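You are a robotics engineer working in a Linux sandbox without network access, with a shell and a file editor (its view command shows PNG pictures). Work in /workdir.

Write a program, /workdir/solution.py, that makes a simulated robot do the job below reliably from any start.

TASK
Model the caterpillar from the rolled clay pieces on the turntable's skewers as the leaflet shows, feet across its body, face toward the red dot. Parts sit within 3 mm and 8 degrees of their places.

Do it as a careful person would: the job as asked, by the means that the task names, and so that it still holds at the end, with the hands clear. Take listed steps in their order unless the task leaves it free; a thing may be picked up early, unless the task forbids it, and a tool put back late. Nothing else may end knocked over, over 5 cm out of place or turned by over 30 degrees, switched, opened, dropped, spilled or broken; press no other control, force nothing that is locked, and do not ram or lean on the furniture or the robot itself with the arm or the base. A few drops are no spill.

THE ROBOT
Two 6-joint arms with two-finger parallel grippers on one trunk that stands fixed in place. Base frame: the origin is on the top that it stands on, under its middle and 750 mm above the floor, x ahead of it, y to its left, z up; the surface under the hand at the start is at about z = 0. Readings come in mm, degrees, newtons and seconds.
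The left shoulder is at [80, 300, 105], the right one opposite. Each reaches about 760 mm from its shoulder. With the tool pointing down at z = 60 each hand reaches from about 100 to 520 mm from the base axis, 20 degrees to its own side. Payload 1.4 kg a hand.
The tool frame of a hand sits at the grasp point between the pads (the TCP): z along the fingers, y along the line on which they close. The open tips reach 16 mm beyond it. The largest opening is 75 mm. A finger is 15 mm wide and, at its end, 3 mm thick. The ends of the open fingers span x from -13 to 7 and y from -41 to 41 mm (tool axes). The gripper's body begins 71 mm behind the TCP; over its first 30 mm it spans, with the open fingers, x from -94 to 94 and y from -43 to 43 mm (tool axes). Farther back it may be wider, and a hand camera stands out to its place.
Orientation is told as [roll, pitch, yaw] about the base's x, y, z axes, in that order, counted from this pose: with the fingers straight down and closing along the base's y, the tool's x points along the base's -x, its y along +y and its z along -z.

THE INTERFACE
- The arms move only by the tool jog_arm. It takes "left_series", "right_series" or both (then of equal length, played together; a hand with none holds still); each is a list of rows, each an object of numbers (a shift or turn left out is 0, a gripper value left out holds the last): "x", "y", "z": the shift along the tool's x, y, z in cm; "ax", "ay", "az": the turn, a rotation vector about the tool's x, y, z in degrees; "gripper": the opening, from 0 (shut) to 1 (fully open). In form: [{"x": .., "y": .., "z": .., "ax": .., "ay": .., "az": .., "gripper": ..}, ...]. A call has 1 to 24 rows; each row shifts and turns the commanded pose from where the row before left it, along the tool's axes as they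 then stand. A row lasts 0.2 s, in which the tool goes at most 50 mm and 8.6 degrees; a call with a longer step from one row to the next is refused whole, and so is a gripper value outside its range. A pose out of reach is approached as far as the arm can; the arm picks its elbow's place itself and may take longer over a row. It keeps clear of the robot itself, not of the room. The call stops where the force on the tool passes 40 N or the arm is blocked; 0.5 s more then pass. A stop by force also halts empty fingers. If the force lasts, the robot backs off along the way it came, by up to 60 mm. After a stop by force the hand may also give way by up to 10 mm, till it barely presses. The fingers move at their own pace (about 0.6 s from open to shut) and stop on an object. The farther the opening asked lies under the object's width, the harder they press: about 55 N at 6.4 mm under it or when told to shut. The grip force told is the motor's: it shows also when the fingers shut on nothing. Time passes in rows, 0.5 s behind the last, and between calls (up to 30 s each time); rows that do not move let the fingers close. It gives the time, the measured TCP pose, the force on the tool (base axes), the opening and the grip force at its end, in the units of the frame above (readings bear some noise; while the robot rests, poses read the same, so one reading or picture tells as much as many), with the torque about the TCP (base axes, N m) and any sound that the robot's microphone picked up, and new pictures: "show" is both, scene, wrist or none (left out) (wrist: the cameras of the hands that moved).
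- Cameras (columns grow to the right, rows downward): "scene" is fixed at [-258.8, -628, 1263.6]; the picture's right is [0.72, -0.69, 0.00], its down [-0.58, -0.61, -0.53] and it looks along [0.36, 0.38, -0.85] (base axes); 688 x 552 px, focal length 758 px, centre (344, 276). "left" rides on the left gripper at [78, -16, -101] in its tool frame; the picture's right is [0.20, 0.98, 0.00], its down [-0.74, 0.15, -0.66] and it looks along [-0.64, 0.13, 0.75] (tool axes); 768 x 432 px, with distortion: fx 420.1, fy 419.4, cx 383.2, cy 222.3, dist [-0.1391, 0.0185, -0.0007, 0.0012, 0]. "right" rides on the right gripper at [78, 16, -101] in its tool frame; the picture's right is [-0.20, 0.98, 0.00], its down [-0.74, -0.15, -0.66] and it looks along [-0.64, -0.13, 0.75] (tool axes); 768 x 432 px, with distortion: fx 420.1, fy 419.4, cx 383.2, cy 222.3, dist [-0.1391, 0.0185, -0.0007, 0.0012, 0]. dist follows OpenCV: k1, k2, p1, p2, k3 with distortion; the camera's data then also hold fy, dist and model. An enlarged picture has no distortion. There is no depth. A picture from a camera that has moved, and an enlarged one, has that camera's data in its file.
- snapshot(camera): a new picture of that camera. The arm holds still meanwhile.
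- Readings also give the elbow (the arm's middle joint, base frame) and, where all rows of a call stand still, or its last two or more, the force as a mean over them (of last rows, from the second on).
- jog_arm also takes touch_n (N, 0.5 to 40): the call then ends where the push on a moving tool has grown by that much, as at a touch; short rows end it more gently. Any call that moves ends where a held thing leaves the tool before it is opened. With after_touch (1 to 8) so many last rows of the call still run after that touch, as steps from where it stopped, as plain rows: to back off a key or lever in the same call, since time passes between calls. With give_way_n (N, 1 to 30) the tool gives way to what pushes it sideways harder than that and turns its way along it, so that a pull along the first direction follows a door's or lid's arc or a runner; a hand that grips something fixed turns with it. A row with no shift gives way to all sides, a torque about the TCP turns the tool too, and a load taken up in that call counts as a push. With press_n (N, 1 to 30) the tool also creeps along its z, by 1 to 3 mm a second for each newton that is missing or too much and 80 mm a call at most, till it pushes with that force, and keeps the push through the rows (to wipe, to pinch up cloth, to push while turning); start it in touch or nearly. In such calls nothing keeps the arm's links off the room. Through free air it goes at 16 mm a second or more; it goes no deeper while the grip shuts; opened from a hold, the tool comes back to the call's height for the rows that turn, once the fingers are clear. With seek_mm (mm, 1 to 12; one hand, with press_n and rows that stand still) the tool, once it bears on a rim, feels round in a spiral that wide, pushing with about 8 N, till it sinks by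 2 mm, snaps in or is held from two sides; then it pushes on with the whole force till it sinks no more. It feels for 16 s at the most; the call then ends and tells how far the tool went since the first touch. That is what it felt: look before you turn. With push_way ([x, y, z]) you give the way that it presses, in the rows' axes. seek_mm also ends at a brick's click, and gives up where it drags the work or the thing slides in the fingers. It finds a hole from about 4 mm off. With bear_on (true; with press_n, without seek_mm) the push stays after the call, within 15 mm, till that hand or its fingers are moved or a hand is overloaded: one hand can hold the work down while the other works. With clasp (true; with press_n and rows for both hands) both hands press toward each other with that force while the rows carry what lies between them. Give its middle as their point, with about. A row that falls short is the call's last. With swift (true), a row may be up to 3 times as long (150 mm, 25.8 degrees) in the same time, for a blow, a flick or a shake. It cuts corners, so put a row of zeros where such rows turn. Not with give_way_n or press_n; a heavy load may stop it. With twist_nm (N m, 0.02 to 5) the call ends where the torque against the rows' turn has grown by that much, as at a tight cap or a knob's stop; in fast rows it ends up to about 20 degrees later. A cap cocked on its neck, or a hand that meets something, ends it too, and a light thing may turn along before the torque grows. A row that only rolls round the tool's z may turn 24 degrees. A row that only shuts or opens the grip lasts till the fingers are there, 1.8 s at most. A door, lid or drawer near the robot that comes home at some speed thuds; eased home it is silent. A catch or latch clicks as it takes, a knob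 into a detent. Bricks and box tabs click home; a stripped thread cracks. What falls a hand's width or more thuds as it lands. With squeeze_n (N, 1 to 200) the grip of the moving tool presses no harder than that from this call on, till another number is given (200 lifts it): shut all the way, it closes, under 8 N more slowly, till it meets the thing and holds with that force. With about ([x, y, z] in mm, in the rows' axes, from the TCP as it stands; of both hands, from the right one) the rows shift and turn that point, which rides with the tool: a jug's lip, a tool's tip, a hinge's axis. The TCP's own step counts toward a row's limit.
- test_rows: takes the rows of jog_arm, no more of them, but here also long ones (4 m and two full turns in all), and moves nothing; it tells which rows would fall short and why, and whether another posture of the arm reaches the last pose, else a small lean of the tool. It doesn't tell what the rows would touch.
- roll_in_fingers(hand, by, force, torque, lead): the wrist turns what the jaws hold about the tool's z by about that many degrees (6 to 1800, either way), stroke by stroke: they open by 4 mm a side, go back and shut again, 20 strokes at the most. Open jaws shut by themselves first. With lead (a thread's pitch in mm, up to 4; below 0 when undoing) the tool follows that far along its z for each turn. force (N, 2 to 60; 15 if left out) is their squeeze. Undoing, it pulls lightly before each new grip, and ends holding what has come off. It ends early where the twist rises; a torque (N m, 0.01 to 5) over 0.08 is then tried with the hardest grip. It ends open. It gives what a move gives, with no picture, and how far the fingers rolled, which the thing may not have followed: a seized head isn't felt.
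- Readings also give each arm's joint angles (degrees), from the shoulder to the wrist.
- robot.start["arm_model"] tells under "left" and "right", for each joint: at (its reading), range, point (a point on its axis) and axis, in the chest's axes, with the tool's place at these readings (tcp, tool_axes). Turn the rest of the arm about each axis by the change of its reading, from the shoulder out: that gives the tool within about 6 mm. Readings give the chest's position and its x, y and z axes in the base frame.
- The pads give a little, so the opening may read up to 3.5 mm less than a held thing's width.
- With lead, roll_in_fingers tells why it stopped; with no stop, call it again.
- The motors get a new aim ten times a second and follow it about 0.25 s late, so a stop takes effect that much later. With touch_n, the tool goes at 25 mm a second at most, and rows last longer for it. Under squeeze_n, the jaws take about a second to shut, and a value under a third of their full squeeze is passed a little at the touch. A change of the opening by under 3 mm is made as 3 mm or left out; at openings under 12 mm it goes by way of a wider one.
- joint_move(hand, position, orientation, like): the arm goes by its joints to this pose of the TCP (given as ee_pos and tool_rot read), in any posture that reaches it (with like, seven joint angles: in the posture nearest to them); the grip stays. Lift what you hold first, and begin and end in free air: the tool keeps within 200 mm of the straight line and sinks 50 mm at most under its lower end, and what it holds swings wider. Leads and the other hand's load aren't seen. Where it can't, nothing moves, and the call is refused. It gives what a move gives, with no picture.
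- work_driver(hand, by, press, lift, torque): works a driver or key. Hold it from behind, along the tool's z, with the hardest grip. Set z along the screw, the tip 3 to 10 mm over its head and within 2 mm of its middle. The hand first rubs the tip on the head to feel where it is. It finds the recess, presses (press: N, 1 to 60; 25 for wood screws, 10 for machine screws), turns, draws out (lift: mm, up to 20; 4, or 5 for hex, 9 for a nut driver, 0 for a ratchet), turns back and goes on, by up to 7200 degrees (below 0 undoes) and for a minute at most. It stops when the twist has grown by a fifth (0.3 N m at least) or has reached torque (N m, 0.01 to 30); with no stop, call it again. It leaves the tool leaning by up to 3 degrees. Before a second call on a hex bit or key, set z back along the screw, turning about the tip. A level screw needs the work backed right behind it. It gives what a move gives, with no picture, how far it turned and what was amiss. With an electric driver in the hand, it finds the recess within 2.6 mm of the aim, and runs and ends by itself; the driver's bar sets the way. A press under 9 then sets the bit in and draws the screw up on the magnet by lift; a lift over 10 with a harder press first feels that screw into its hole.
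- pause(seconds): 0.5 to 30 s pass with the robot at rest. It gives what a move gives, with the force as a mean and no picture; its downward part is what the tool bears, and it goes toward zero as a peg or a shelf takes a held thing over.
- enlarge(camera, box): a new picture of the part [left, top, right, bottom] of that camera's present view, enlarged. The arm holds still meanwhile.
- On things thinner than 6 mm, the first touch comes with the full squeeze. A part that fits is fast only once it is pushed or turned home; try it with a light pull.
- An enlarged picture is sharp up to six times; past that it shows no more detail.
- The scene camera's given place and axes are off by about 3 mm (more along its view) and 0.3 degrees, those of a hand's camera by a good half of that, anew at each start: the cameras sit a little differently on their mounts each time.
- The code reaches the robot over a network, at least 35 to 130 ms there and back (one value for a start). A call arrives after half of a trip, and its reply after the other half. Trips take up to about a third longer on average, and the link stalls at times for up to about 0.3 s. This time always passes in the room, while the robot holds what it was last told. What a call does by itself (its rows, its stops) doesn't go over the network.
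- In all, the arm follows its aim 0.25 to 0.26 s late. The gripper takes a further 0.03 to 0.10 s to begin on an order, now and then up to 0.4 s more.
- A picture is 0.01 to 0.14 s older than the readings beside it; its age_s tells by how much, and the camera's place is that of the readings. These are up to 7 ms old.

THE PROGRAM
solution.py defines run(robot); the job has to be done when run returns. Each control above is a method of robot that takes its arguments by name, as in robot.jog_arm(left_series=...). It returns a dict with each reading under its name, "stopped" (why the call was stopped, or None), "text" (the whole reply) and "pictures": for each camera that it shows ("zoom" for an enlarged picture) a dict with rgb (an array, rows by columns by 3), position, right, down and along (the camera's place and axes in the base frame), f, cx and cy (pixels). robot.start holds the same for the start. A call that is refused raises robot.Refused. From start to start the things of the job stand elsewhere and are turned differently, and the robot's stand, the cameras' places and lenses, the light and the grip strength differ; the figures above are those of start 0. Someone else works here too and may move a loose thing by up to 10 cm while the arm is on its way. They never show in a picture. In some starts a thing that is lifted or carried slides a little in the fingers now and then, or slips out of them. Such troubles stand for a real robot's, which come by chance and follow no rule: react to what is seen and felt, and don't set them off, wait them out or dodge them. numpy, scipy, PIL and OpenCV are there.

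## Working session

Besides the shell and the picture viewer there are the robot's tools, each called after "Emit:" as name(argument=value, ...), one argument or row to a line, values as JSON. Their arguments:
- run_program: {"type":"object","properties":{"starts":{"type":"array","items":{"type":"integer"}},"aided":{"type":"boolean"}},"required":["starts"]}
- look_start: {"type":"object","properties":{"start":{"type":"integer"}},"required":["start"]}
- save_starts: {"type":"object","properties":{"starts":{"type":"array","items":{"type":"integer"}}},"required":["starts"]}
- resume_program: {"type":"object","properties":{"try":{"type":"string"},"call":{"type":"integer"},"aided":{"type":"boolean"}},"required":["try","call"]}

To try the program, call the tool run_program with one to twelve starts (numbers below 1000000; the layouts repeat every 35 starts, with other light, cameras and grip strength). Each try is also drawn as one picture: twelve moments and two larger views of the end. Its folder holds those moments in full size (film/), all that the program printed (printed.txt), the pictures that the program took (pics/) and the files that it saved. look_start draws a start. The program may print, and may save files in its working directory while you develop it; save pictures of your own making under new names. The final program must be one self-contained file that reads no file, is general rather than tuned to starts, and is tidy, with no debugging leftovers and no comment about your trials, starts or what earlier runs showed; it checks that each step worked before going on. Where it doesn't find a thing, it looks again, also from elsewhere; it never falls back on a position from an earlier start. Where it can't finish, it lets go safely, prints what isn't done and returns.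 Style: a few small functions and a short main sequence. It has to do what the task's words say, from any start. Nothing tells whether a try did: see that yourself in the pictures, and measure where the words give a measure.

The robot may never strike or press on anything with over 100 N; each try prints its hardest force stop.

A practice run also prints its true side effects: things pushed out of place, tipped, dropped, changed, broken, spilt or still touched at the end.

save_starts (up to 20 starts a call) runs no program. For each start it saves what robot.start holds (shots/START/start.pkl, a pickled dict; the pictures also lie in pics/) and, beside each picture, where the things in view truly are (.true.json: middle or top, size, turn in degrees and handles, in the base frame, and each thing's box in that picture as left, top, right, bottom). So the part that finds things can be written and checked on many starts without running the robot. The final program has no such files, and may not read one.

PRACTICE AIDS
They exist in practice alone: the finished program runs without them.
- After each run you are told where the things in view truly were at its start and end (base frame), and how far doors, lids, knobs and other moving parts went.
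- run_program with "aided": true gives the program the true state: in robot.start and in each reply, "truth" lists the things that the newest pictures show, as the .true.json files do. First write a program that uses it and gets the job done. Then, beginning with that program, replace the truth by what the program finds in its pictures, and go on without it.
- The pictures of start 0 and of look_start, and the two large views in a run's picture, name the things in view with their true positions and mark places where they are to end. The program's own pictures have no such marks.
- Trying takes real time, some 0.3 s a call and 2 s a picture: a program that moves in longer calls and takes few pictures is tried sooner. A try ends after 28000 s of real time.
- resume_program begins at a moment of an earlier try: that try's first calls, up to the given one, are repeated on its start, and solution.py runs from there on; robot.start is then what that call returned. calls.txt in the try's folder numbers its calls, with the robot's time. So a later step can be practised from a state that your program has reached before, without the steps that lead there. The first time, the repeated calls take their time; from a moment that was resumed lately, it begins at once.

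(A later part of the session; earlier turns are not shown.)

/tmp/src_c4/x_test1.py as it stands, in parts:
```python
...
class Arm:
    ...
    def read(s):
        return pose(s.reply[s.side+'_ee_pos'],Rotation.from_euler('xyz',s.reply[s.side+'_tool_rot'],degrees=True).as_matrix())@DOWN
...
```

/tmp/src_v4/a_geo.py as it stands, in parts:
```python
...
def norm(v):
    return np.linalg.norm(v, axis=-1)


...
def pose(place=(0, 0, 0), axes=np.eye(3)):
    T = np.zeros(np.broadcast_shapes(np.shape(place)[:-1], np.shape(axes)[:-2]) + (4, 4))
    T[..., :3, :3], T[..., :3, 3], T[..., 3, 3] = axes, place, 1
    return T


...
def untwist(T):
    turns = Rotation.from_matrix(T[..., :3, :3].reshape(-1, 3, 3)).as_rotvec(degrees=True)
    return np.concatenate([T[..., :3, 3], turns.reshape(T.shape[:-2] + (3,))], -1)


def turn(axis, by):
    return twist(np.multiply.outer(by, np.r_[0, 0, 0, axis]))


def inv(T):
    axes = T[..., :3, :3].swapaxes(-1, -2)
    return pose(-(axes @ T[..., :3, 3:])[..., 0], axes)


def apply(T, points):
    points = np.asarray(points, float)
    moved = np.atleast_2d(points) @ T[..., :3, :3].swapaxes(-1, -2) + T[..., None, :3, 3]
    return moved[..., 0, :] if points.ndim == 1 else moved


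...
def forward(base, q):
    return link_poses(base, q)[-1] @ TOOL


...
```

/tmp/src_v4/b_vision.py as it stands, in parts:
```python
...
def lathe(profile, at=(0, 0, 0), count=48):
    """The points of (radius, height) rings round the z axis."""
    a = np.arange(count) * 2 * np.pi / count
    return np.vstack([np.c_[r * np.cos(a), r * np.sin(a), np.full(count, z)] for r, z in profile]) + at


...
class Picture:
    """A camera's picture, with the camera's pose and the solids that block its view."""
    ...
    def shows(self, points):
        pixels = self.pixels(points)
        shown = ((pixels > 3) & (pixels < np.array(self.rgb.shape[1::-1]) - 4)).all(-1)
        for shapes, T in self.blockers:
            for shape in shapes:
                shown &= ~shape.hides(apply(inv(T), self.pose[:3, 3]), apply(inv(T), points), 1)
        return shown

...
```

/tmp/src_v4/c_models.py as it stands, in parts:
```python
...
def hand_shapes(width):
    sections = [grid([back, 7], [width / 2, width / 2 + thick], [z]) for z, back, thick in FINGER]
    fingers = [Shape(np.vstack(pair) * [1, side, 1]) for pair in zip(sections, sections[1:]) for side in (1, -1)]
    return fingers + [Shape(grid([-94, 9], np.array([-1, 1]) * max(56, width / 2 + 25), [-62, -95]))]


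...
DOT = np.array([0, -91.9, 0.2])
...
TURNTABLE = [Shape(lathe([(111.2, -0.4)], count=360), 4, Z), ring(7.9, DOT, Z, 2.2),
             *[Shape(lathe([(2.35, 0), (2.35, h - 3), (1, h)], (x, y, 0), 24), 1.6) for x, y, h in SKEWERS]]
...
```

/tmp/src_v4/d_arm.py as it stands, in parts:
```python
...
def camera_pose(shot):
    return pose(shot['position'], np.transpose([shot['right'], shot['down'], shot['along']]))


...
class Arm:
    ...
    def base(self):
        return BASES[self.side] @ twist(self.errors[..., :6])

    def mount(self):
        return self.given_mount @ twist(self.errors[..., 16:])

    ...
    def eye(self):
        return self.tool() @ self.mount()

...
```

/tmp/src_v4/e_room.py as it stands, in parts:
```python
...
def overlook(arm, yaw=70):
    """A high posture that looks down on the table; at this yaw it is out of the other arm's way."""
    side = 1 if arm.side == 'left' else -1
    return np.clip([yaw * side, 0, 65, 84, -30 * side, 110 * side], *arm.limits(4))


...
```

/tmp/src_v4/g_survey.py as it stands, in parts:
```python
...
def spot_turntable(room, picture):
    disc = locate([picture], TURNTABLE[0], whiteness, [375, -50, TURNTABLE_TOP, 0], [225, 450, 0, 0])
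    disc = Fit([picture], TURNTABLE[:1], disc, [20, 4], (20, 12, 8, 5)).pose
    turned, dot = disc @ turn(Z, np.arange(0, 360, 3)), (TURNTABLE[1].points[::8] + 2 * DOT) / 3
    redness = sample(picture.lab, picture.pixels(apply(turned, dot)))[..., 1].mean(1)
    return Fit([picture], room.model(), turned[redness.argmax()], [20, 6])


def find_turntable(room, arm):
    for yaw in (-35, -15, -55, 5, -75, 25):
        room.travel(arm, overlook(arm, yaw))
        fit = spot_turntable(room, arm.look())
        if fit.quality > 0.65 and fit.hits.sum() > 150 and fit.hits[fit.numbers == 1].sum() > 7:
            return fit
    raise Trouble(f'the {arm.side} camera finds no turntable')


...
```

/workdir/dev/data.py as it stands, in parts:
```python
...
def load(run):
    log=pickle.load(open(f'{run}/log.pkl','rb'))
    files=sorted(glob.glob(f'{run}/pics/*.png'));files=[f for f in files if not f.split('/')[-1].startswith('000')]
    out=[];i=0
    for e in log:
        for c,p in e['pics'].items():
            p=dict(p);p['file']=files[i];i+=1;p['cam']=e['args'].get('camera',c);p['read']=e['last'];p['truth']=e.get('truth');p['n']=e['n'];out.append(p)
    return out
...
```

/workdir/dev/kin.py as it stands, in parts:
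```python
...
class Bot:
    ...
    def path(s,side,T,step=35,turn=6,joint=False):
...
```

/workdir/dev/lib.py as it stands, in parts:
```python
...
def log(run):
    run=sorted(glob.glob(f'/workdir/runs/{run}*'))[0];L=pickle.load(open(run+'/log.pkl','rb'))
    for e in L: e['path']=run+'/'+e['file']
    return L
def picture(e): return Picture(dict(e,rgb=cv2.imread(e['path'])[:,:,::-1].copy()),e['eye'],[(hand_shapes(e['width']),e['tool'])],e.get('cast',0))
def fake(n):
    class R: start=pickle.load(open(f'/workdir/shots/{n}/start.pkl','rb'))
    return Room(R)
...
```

View /workdir/viz/m2.png

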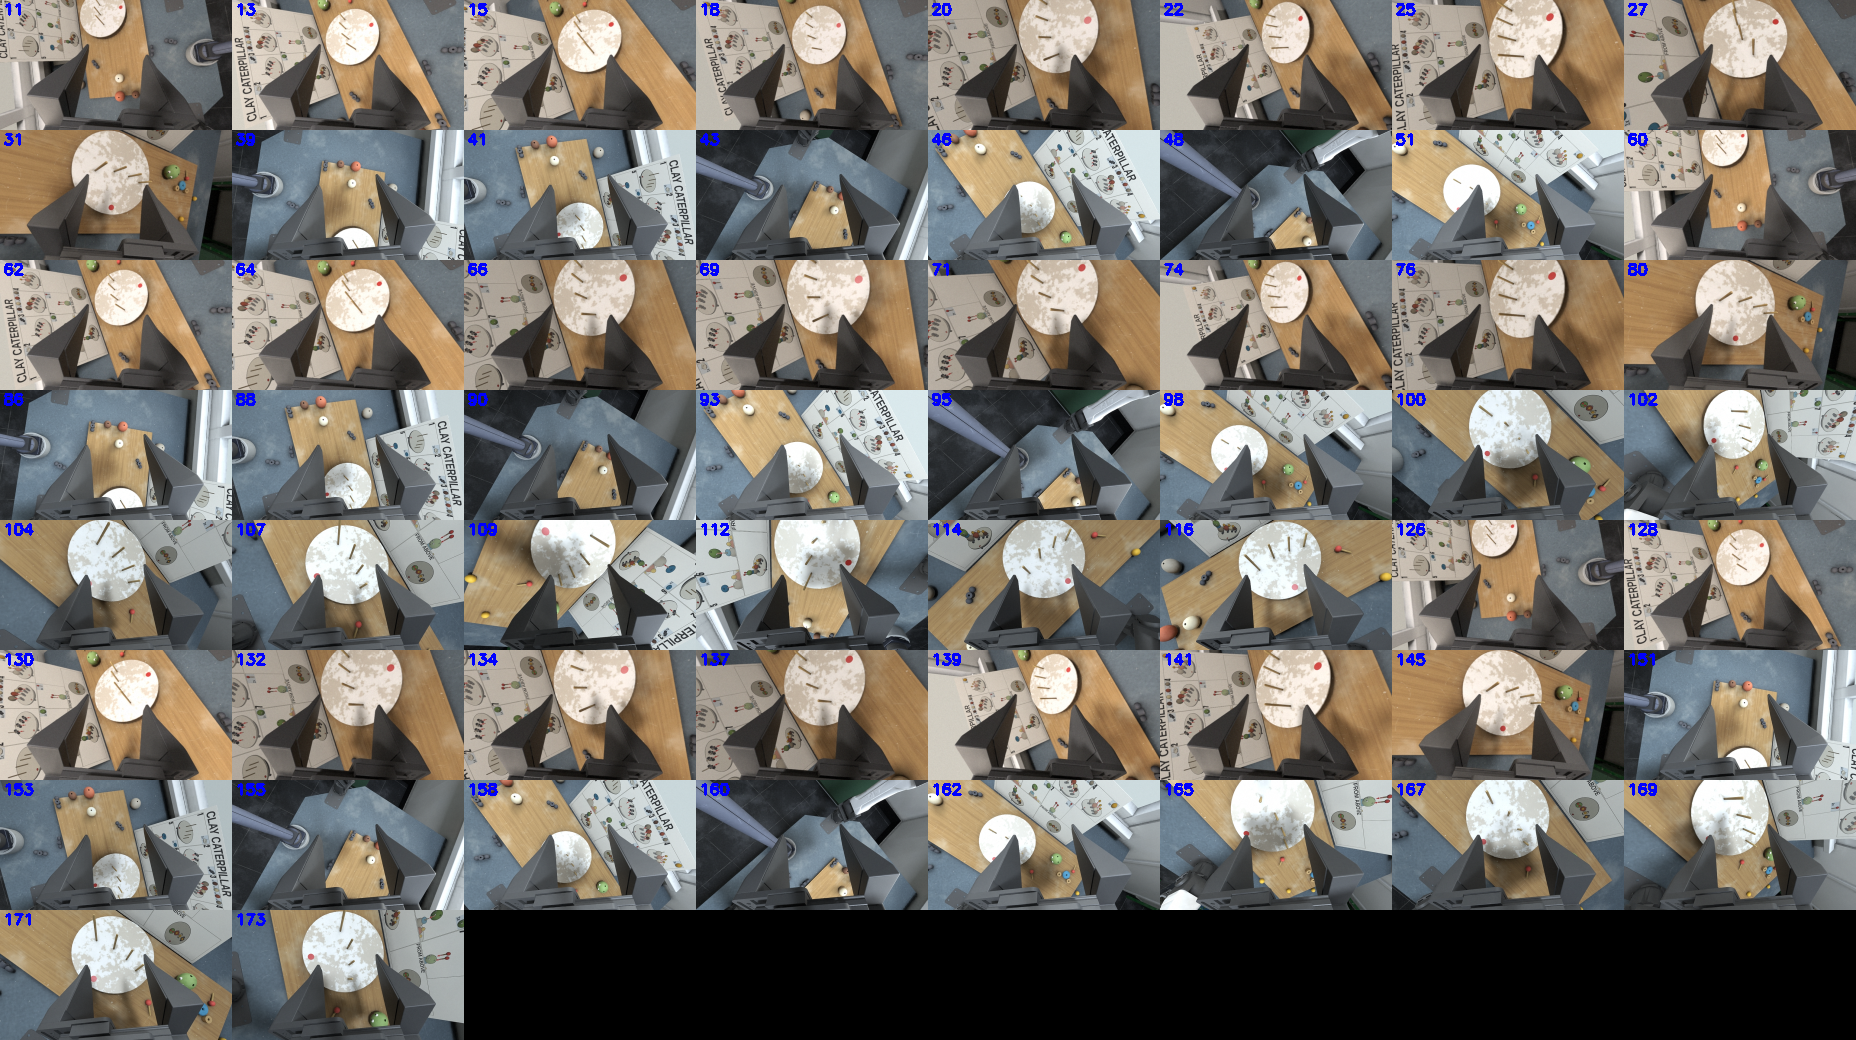

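View /workdir/viz/m.png

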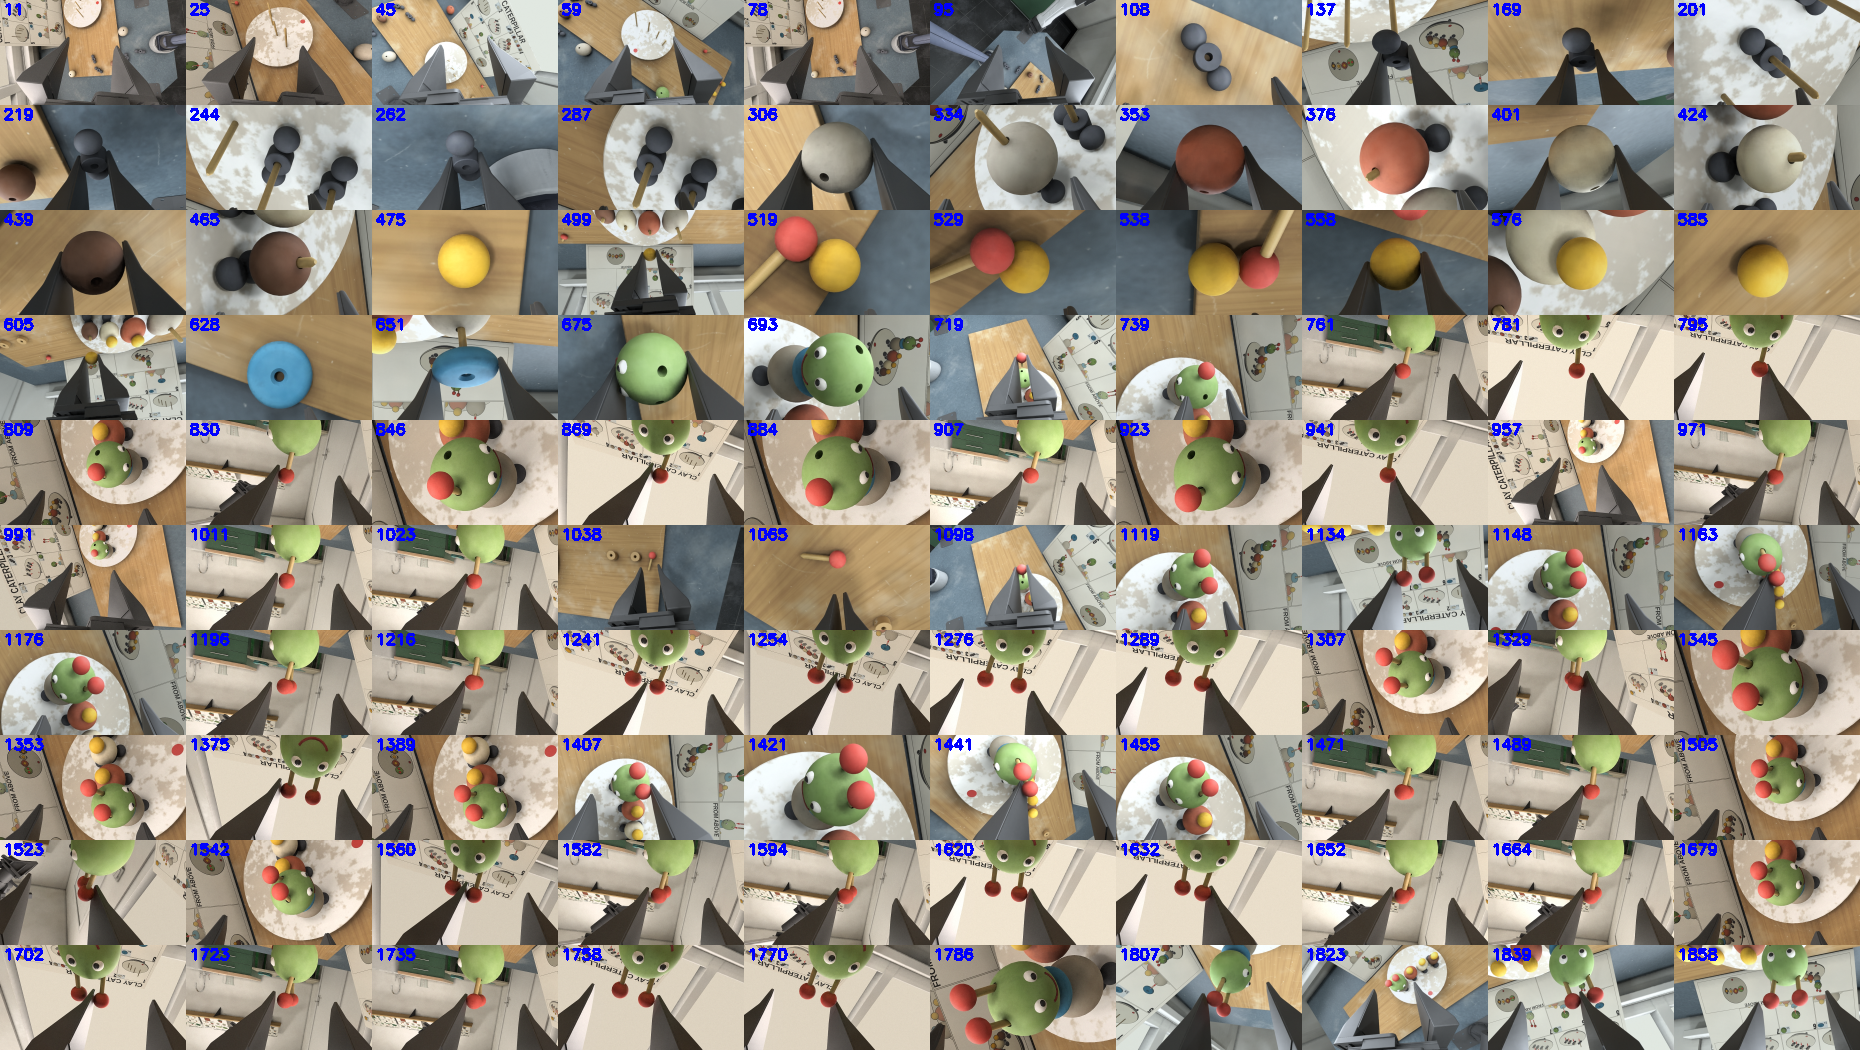

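```bash
cd /workdir; sed -n 1,45p src/b_vision.py; cat > /tmp/tt.py <<'E'
exec(open('/workdir/dev/lib.py').read())
room=fake(14);room.turntable=pose([376,-256,46])@turn(Z,-90)
for run,ns in (('064_start259',(11,39,41,46,51,86,88,93,98,151,153,158,162)),):
  for n in ns:
    j=json.load(open(f'/workdir/runs/{run}/pics/{n:03d}_zoom.json'));j['rgb']=cv2.imread(f'/workdir/runs/{run}/pics/{n:03d}_zoom.png')[:,:,::-1].copy()
    arm=room.arms[n>30];eye=camera_pose(j);pic=Picture(j,eye,[(hand_shapes(75),eye@inv(arm.given_mount))],0)
    for k in range(2):
        f=spot_turntable(room,pic);print(n,f'q{f.quality:.2f}',f.hits.sum(),f.hits[f.numbers==1].sum(),(f.numbers==1).sum(),untwist(inv(room.turntable)@f.pose).round(1))
E
python3 /tmp/tt.py
```

```text
# ---------------------------------------------------------------- fitting models to pictures

def lathe(profile, at=(0, 0, 0), count=48):
    """The points of (radius, height) rings round the z axis."""
    a = np.arange(count) * 2 * np.pi / count
    return np.vstack([np.c_[r * np.cos(a), r * np.sin(a), np.full(count, z)] for r, z in profile]) + at


def oval(radius, half_height, floor=-np.inf):
    return [(radius * np.cos(a), max(floor, half_height * np.sin(a)))
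            for a in np.linspace(-np.pi / 2, np.pi / 2, 33)]


BEARINGS = np.vstack([lathe([(np.cos(a), np.sin(a)) for a in np.radians([-60, -30, 0, 30, 60])], count=16), Z, -Z])


class Shape:
    """A convex solid, or a flat mark that shows only from the side it is facing."""

    def __init__(self, points, spacing=1.4, facing=None):
        self.points, self.spacing, self.facing = np.asarray(points, float), spacing, facing
        self.faces = BEARINGS
        if facing is None and len(points) <= 64:
            self.faces = unit(np.unique(ConvexHull(points).equations[:, :3].round(4), axis=0))
        self.extent = (self.points @ self.faces.T).max(0)

    def hides(self, eye, points, margin=0):
        along = (points - eye) @ self.faces.T + 1e-9
        t = (self.extent + margin - self.faces @ eye) / along
        return np.where(along < 0, t, 0).max(1) < np.where(along > 0, t, 1).min(1).clip(max=1)

    def distance(self, points):
        """A lower bound of the distance from the solid."""
        away = norm(points - points.clip(self.points.min(0), self.points.max(0)))
        near = away < 70
        beyond = (points[near] @ self.faces.T - self.extent).max(-1)
        away[near] = np.where(beyond > 0, np.maximum(away[near], beyond), beyond)
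        return away


def sample(image, pixels, how=cv2.INTER_LINEAR):
    count = pixels.size // 2
    rows = np.resize(np.float32(pixels), (count // 512 + 1, 512, 2))
11 q0.97 372 18 27 [-10.3   4.4  -4.3  -0.3   0.6   1.9]
11 q0.97 372 18 27 [-10.3   4.4  -4.3  -0.3   0.6   1.9]
39 q0.11 30 5 23 [-280.5   56.6  -10.4    3.1   -1.3  -83.2]
39 q0.10 27 5 23 [-280.8   56.7  -13.2    1.6   -0.8  -83.6]
41 q1.00 173 3 3 [ 2.7  3.4  1.8  0.3 -1.4  0.6]
41 q1.00 173 3 3 [ 2.7  3.4  1.8  0.3 -1.4  0.6]
46 q0.66 140 0 23 [   3.8   -0.9   -1.2    0.7    0.6 -123.4]
46 q0.59 129 0 24 [   3.8   -0.2   -1.7    0.2   -1.  -104.2]
51 q0.79 219 7 27 [ 4.1 -4.  -6.2 -0.5 -1.9 -4.4]
51 q0.78 216 7 27 [ 4.1 -4.  -6.4 -0.5 -1.7 -4.5]
86 q0.12 33 6 23 [-281.2   56.9  -12.2    1.    -3.7  -84.3]
86 q0.12 33 7 23 [-280.7   56.5  -11.5    0.8   -3.9  -84.7]
88 q1.00 174 4 4 [ 3.2  3.6  1.6  0.4 -1.4  0.6]
88 q1.00 174 4 4 [ 3.2  3.6  1.6  0.4 -1.4  0.6]
93 q0.58 123 0 24 [   4.6    0.7   -2.5    0.2   -1.5 -104.5]
93 q0.58 123 0 24 [   4.6    0.7   -2.5    0.2   -1.5 -104.4]
98 q0.80 220 9 27 [ 4.2 -3.9 -6.6 -0.5 -2.2 -4.6]
98 q0.80 220 9 27 [ 4.2 -3.9 -6.6 -0.5 -2.2 -4.6]
151 q0.15 48 5 23 [-280.    55.5   -7.5   -2.8   -2.    50. ]
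151 q0.16 53 5 23 [-279.4   55.6   -6.1   -2.8   -2.8   50. ]
153 q1.00 172 3 3 [ 2.9  3.5  1.6  0.4 -1.4  0.6]
153 q1.00 171 3 3 [ 2.9  3.5  1.7  0.4 -1.4  0.6]
158 q0.64 141 2 23 [   5.    -0.6   -1.     0.5    0.8 -122.5]
158 q0.65 142 2 23 [   5.    -0.7   -0.9    0.5    0.9 -122.5]
162 q0.80 222 8 27 [ 4.2 -4.  -6.3 -0.6 -2.1 -4.3]
162 q0.80 221 8 27 [ 4.2 -4.  -6.3 -0.6 -2.1 -4.3]
```

```bash
cd /workdir; nproc; cat > /tmp/tt2.py <<'E'
import os;os.environ['OMP_NUM_THREADS']=os.environ['OPENBLAS_NUM_THREADS']='1'
exec(open('/workdir/dev/lib.py').read());cv2.setNumThreads(1)
from multiprocessing import Pool
def job(d):
    try: L=log(d)
    except Exception: return []
    room=fake(0);out=[];S=[i for i,e in enumerate(L) if e['tag']=='survey' and e['built']==0][:10]
    if not S: return []
    TT=L[S[0]]['turntable']
    for i in [i for i,e in enumerate(L[:S[0]]) if e['tag']=='find_turntable']+S:
        e=L[i];f=spot_turntable(room,picture(e));err=untwist(inv(TT)@f.pose)
        out.append((d,i,e['tag'][0],e['side'][0],f.quality,f.hits.sum(),f.hits[f.numbers==1].sum(),(f.numbers==1).sum(),norm(err[:2]),err[5]))
    return out
D=[os.path.basename(d) for d in sorted(glob.glob('/workdir/runs/04[5789]*')+glob.glob('/workdir/runs/05[24]*'))]
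with Pool(os.cpu_count()) as p: R=sum(p.map(job,D),[])
pickle.dump(R,open('/tmp/tt2.pkl','wb'))
ok=[r for r in R if r[4]>.65 and r[5]>150 and r[6]>7]
print(len(R),len(ok))
for r in sorted(ok,key=lambda r:r[6]): 
    if r[6]<19 or (r[2]=='s' and abs(r[9])>1.2): print(*r[:4],f'q{r[4]:.2f}',*r[5:8],f'{r[8]:.1f} {r[9]:.1f}')
print(np.bincount([r[6] for r in ok]))
E
time python3 /tmp/tt2.py
```

```text
2
421 246
052_start157 19 f l q0.86 303 9 23 3.4 -0.7
052_start160 9 f r q1.00 176 9 9 40.0 2.3
052_start157 18 f l q0.88 318 10 23 3.5 -0.7
052_start157 21 s l q0.88 308 10 23 0.7 -0.5
052_start157 0 f l q0.89 326 11 23 0.0 -0.0
047_start46 28 s r q0.97 386 12 12 2.7 -0.0
047_start48 28 s r q0.95 379 12 12 2.1 -0.0
048_start63 28 s r q0.99 403 14 14 2.3 0.1
052_start157 22 s l q0.91 372 14 29 0.6 -0.1
048_start58 28 s r q0.98 394 15 15 3.7 -0.1
054_start195 9 f r q0.99 191 16 16 40.3 2.2
054_start208 21 s l q0.98 351 16 24 1.5 0.2
047_start53 19 f l q0.98 395 17 24 0.3 0.1
048_start58 26 s r q0.96 347 17 23 0.4 -0.0
054_start192 26 s r q0.98 340 17 23 1.0 -0.7
054_start195 0 f l q0.86 366 17 25 0.2 0.1
047_start45 0 f l q0.99 397 18 24 0.0 -0.0
047_start45 21 s l q0.98 390 18 24 0.6 0.3
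047_start53 0 f l q0.98 414 18 25 0.0 0.0
047_start53 21 s l q0.98 398 18 24 1.1 0.3
047_start56 21 s l q0.98 355 18 23 1.9 0.2
048_start58 9 f r q0.97 361 18 24 21.5 -2.2
048_start65 19 f l q0.98 436 18 24 1.3 0.1
049_start89 22 s l q0.97 439 18 31 2.5 0.0
052_start157 26 s r q0.98 340 18 23 0.9 -0.5
[ 0  0  0  0  0  0  0  0  0  2  2  1  2  0  2  1  2  4  9  7 14 11 13 78 41 16  6  1 14  4  4  5  2  2  2  0  0  1]
real	0m32.085s
user	0m58.748s
sys	0m2.996s
```

```bash
cd /workdir; cat > /tmp/tt3.py <<'E'
exec(open('/workdir/dev/lib.py').read())
room=fake(14);j=json.load(open('/workdir/runs/064_start259/pics/051_zoom.json'));j['rgb']=np.zeros((435,768,3),np.uint8)
Y_=[-75,-55,-35,-15,5,25,45,60]
print(' '*18,*[f'{y:>7}' for y in Y_])
for x,y,a in [(376,-256,-90),(376,-156,-90),(326,-106,-90),(376,-56,-90),(376,50,-90),(347,-51,163),(302,-7,162),(376,-256,163),(376,-256,0),(376,-256,90),(320,-320,-90)]:
    TT=pose([x,y,46])@turn(Z,a)
    for arm in room.arms:
        row=[]
        for yaw in Y_:
            tool=forward(arm.base(),overlook(arm,yaw));pic=Picture(j,tool@arm.mount(),[(hand_shapes(75),tool)],0)
            row.append(f"{pic.shows(apply(TT,TURNTABLE[0].points)).mean():.1f}/{pic.shows(apply(TT,lathe([(20,0)],DOT))).mean():.1f}")
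        print(f'{x:4} {y:5} {a:4} {arm.side[0]} ',*row)
E
python3 /tmp/tt3.py
```

```text
                       -75     -55     -35     -15       5      25      45      60
 376  -256  -90 l  0.3/0.0 0.8/1.0 0.6/0.8 0.2/0.0 0.0/0.0 0.0/0.0 0.0/0.0 0.0/0.0
 376  -256  -90 r  0.0/0.0 0.0/0.0 0.2/0.0 0.4/0.2 0.7/0.0 0.8/0.6 1.0/1.0 0.7/1.0
 376  -156  -90 l  0.1/0.2 0.8/1.0 0.9/1.0 0.5/1.0 0.3/0.3 0.1/0.0 0.0/0.0 0.0/0.0
 376  -156  -90 r  0.0/0.0 0.0/0.0 0.5/1.0 0.7/0.0 0.8/1.0 0.9/1.0 0.7/1.0 0.4/0.0
 326  -106  -90 l  0.2/1.0 0.7/1.0 1.0/1.0 0.7/1.0 0.5/1.0 0.2/0.0 0.0/0.0 0.0/0.0
 326  -106  -90 r  0.0/0.0 0.4/0.5 0.5/0.2 0.8/0.5 0.8/1.0 1.0/1.0 0.5/0.0 0.3/0.0
 376   -56  -90 l  0.1/0.2 0.4/1.0 0.8/1.0 1.0/1.0 0.6/1.0 0.3/0.0 0.0/0.0 0.0/0.0
 376   -56  -90 r  0.0/0.0 0.3/1.0 0.9/1.0 0.9/0.5 0.9/1.0 0.7/1.0 0.4/0.0 0.0/0.0
 376    50  -90 l  0.0/0.0 0.3/1.0 1.0/1.0 0.9/0.7 0.9/1.0 0.7/1.0 0.4/0.0 0.0/0.0
 376    50  -90 r  0.1/0.0 0.4/1.0 0.8/1.0 1.0/1.0 0.6/1.0 0.3/0.0 0.0/0.0 0.0/0.0
 347   -51  163 l  0.2/0.0 0.4/0.5 0.9/1.0 1.0/1.0 0.7/1.0 0.3/1.0 0.0/0.0 0.0/0.0
 347   -51  163 r  0.0/0.0 0.4/1.0 0.9/1.0 0.9/1.0 0.9/1.0 0.8/1.0 0.4/0.0 0.0/0.0
 302    -7  162 l  0.3/0.0 0.7/0.1 0.8/1.0 0.9/0.7 1.0/1.0 0.5/1.0 0.0/0.0 0.0/0.0
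 302    -7  162 r  0.3/0.0 0.7/1.0 0.8/1.0 0.9/1.0 1.0/1.0 0.6/0.0 0.1/0.0 0.0/0.0
 376  -256  163 l  0.3/0.0 0.8/0.0 0.6/1.0 0.2/0.5 0.0/0.0 0.0/0.0 0.0/0.0 0.0/0.0
 376  -256  163 r  0.0/0.0 0.0/0.0 0.2/0.4 0.4/1.0 0.7/1.0 0.8/1.0 1.0/1.0 0.7/0.3
 376  -256    0 l  0.3/1.0 0.8/1.0 0.6/0.0 0.2/0.0 0.0/0.0 0.0/0.0 0.0/0.0 0.0/0.0
 376  -256    0 r  0.0/0.0 0.0/0.0 0.2/0.0 0.4/0.0 0.7/1.0 0.8/1.0 1.0/1.0 0.7/1.0
 376  -256   90 l  0.3/0.0 0.8/1.0 0.6/1.0 0.2/0.0 0.0/0.0 0.0/0.0 0.0/0.0 0.0/0.0
 376  -256   90 r  0.0/0.0 0.0/0.0 0.2/0.0 0.4/1.0 0.7/1.0 0.8/1.0 1.0/1.0 0.7/1.0
 320  -320  -90 l  0.6/1.0 0.9/1.0 0.4/0.0 0.0/0.0 0.0/0.0 0.0/0.0 0.0/0.0 0.0/0.0
 320  -320  -90 r  0.0/0.0 0.0/0.0 0.0/0.0 0.2/0.0 0.3/0.0 0.7/0.0 0.7/0.5 0.8/1.0
```

```bash
cd /workdir; sed -i 's/for yaw in (-35, -15, -55, 5, -75, 25):/for yaw in (-35, -15, -55, 5, 45, 25, -75):/' src/g_survey.py; ./mk.sh final; diff final_v4.py solution.py; awk 'length>120' solution.py | wc -l; cp solution.py final_v5.py; rm -rf /tmp/src_v5; cp -r src /tmp/src_v5; md5sum solution.py; sed -n 1,22p solution.py; grep -n "#" solution.py | grep -v -- "-----" | cut -c1-170; python3 - <<'E'
import ast,re
s=open('/workdir/solution.py').read();t=ast.parse(s)
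names={n.name for n in ast.walk(t) if isinstance(n,(ast.FunctionDef,ast.ClassDef))}|{n.id for b in t.body if isinstance(b,ast.Assign) for n in ast.walk(b) if isinstance(n,ast.Name) and isinstance(n.ctx,ast.Store)}
print('unused',[n for n in names if len(re.findall(r'\b'+n+r'\b',s))<2])
E
```

```text
1742 solution.py
957c957
<     for yaw in (-35, -15, -55, 5, -75, 25):
---
>     for yaw in (-35, -15, -55, 5, 45, 25, -75):
0
3a4c24f6ef7179371cade134fe846665  solution.py
"""Model the clay caterpillar on the turntable's skewers.

The hand cameras do all the seeing: models of the things are fitted to the edges in their pictures. Views of the
turntable first teach each arm how its readings are off. Then each part in the leaflet's order is found, taken (and
regripped if it lies the wrong way), threaded on and inspected. The steps are at the end of this file.
"""
from contextlib import suppress
from copy import copy

import cv2
import numpy as np
from scipy.spatial import ConvexHull
from scipy.spatial.transform import Rotation

# ---------------------------------------------------------------- geometry
# Lengths are mm and angles degrees; a pose is a 4 x 4 matrix, or a stack of them.

X, Y, Z = np.eye(3)
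DICE = np.random.default_rng(0)


def norm(v):
16:# Lengths are mm and angles degrees; a pose is a 4 x 4 matrix, or a stack of them.
82:# For each joint: its offset from the one before, its axis and its reading when straight.
85:LOWEST = np.array([-148, -88, 23, -88, -88, -118])  # the elbow is kept short of the full stretch
184:        self.tints = np.float32(np.dstack([ratios, self.lab[..., 0] / 200]) - cast)  # log R/G, log G/B, lightness
299:# Shapes serve for seeing them; beads, rows of (x, y, z, radius), for keeping clear of them.
314:FINGER = np.array([(16, -5, 3), (-12, -29, 7), (-33, -46, 14), (-62, -94, 22)])  # z, back edge's x, thickness
335:SKEWERS = np.array([(-57.7, -3.7, 92), (-7.7, 6.3, 66.9), (37.1, 2.2, 60.6), (75, -7.9, 54.6)])  # their tips
347:WALL, SILL = 375, 350  # how far behind the board's middle the wall and the window's sill begin
349:PLATE_GUARD = Shape(grid([-38, 38], [-105, 105], [-105, -60]))  # the robot keeps its hands out of this, under each arm
448:# The leaflet's steps, in their order.
475:# How far the readings may be off: the arm's base, its joints' zeros, their sag per N m, the camera's mount.
477:PLAY = np.array([0.6, 0.6, 0.4, 0.1, 0.1, 0.15])  # what these errors leave unexplained in a view
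478:CLEAR_RAY = unit(np.array([0, -0.27, 1]))  # the part of a hand camera's view that lies clear of the fingers
639:# The grid of tool attitudes from which views and grips are chosen.
673:        self.loose, self.unseen = [], []  # parts that lie about, and places that no picture has shown well
674:        self.misses = []  # places from which a part failed to come up
675:        self.built = {}  # the seats that are filled, and how their parts stand on the turntable
676:        self.doubted, self.fixes = [], []  # the seats to be inspected, and those whose parts were found askew
677:        self.true = {}  # whether a seat's part sat true when it was last seen
726:        ahead = (inv(links[0]) @ links[4])[:, 0, 3] - 35  # the wrist must not pass over the arm's own base
906:    if kind is BOBBLE and not known:  # a flat that is seen edge on shows only in the outline
908:    if kind is FEET and not known:  # on their side they show no circles
990:        room.board, room.leaflet = pose(under - 30 * X), pose(under + 140 * X)  # kept clear of till they are found
1108:OPEN, APPROACH = 10, 45  # how much wider than a part the fingers open, and from how far they come at it
1109:LIFT, HOVER = 28, 35  # how high a part is carried over the table, and over a skewer's tip
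1110:DETOUR = 25  # the cost of setting a part down to take it anew
1111:FORK, RUN_UP, SHOVE = 6, 6, 22  # for pushing a loose part: the opening, the gap to begin at and how far it goes
1112:WIDE, PAST = 64, (1.1, 2.1)  # the opening for standing a feeler up, and how far past the vertical its knob is pushed
1113:SWAY = [2.5, 1.5, 6, 6]  # how far a seated feeler may stray
1114:# Where there is no room for a square pinch: shallow ones, and skewed ones in which the part rights itself.
1213:    for pinches in [SQUARE] if part.kind is FEELER else [SQUARE, MAKESHIFT]:  # a feeler is pushed clear instead
1253:    rolls = (kind is BOBBLE) & (tilts > 33) & (abs(tilts - 55) > 3) & (abs(tilts - 77) > 3)  # elsewhere it lies still
1267:    beads = part.beads()[part.beads()[:, 3] > 5]  # a feeler is pushed by its knob
1270:    heights = np.maximum(room.floor(place) + 5, [0, BOARD_TOP + 2.5])  # the latter reaches over the board's edge
1274:        if apply(inv(room.board), place + SHOVE * way)[0] > SILL - 20:  # under the sill no hand could take it
1299:    spare = min([2.5] + [(knob - p.pose[:3, 3]) @ way / 2 - 10.2 for p in behind])  # the finger goes between the knobs
1356:        found = [Part(kind, pose(found[0].pose[:3, 3]))]  # its flat shows from no side, so it stands on it
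1436:    aside = np.clip(arm.load.pose[1, 3], -1, 1)  # it lies midway between the pads, so this is the camera's error
1559:    for _ in range(1 if seat.kind is BOBBLE else 4):  # a bobble may turn in the fingers unseen
unused ['run']
```

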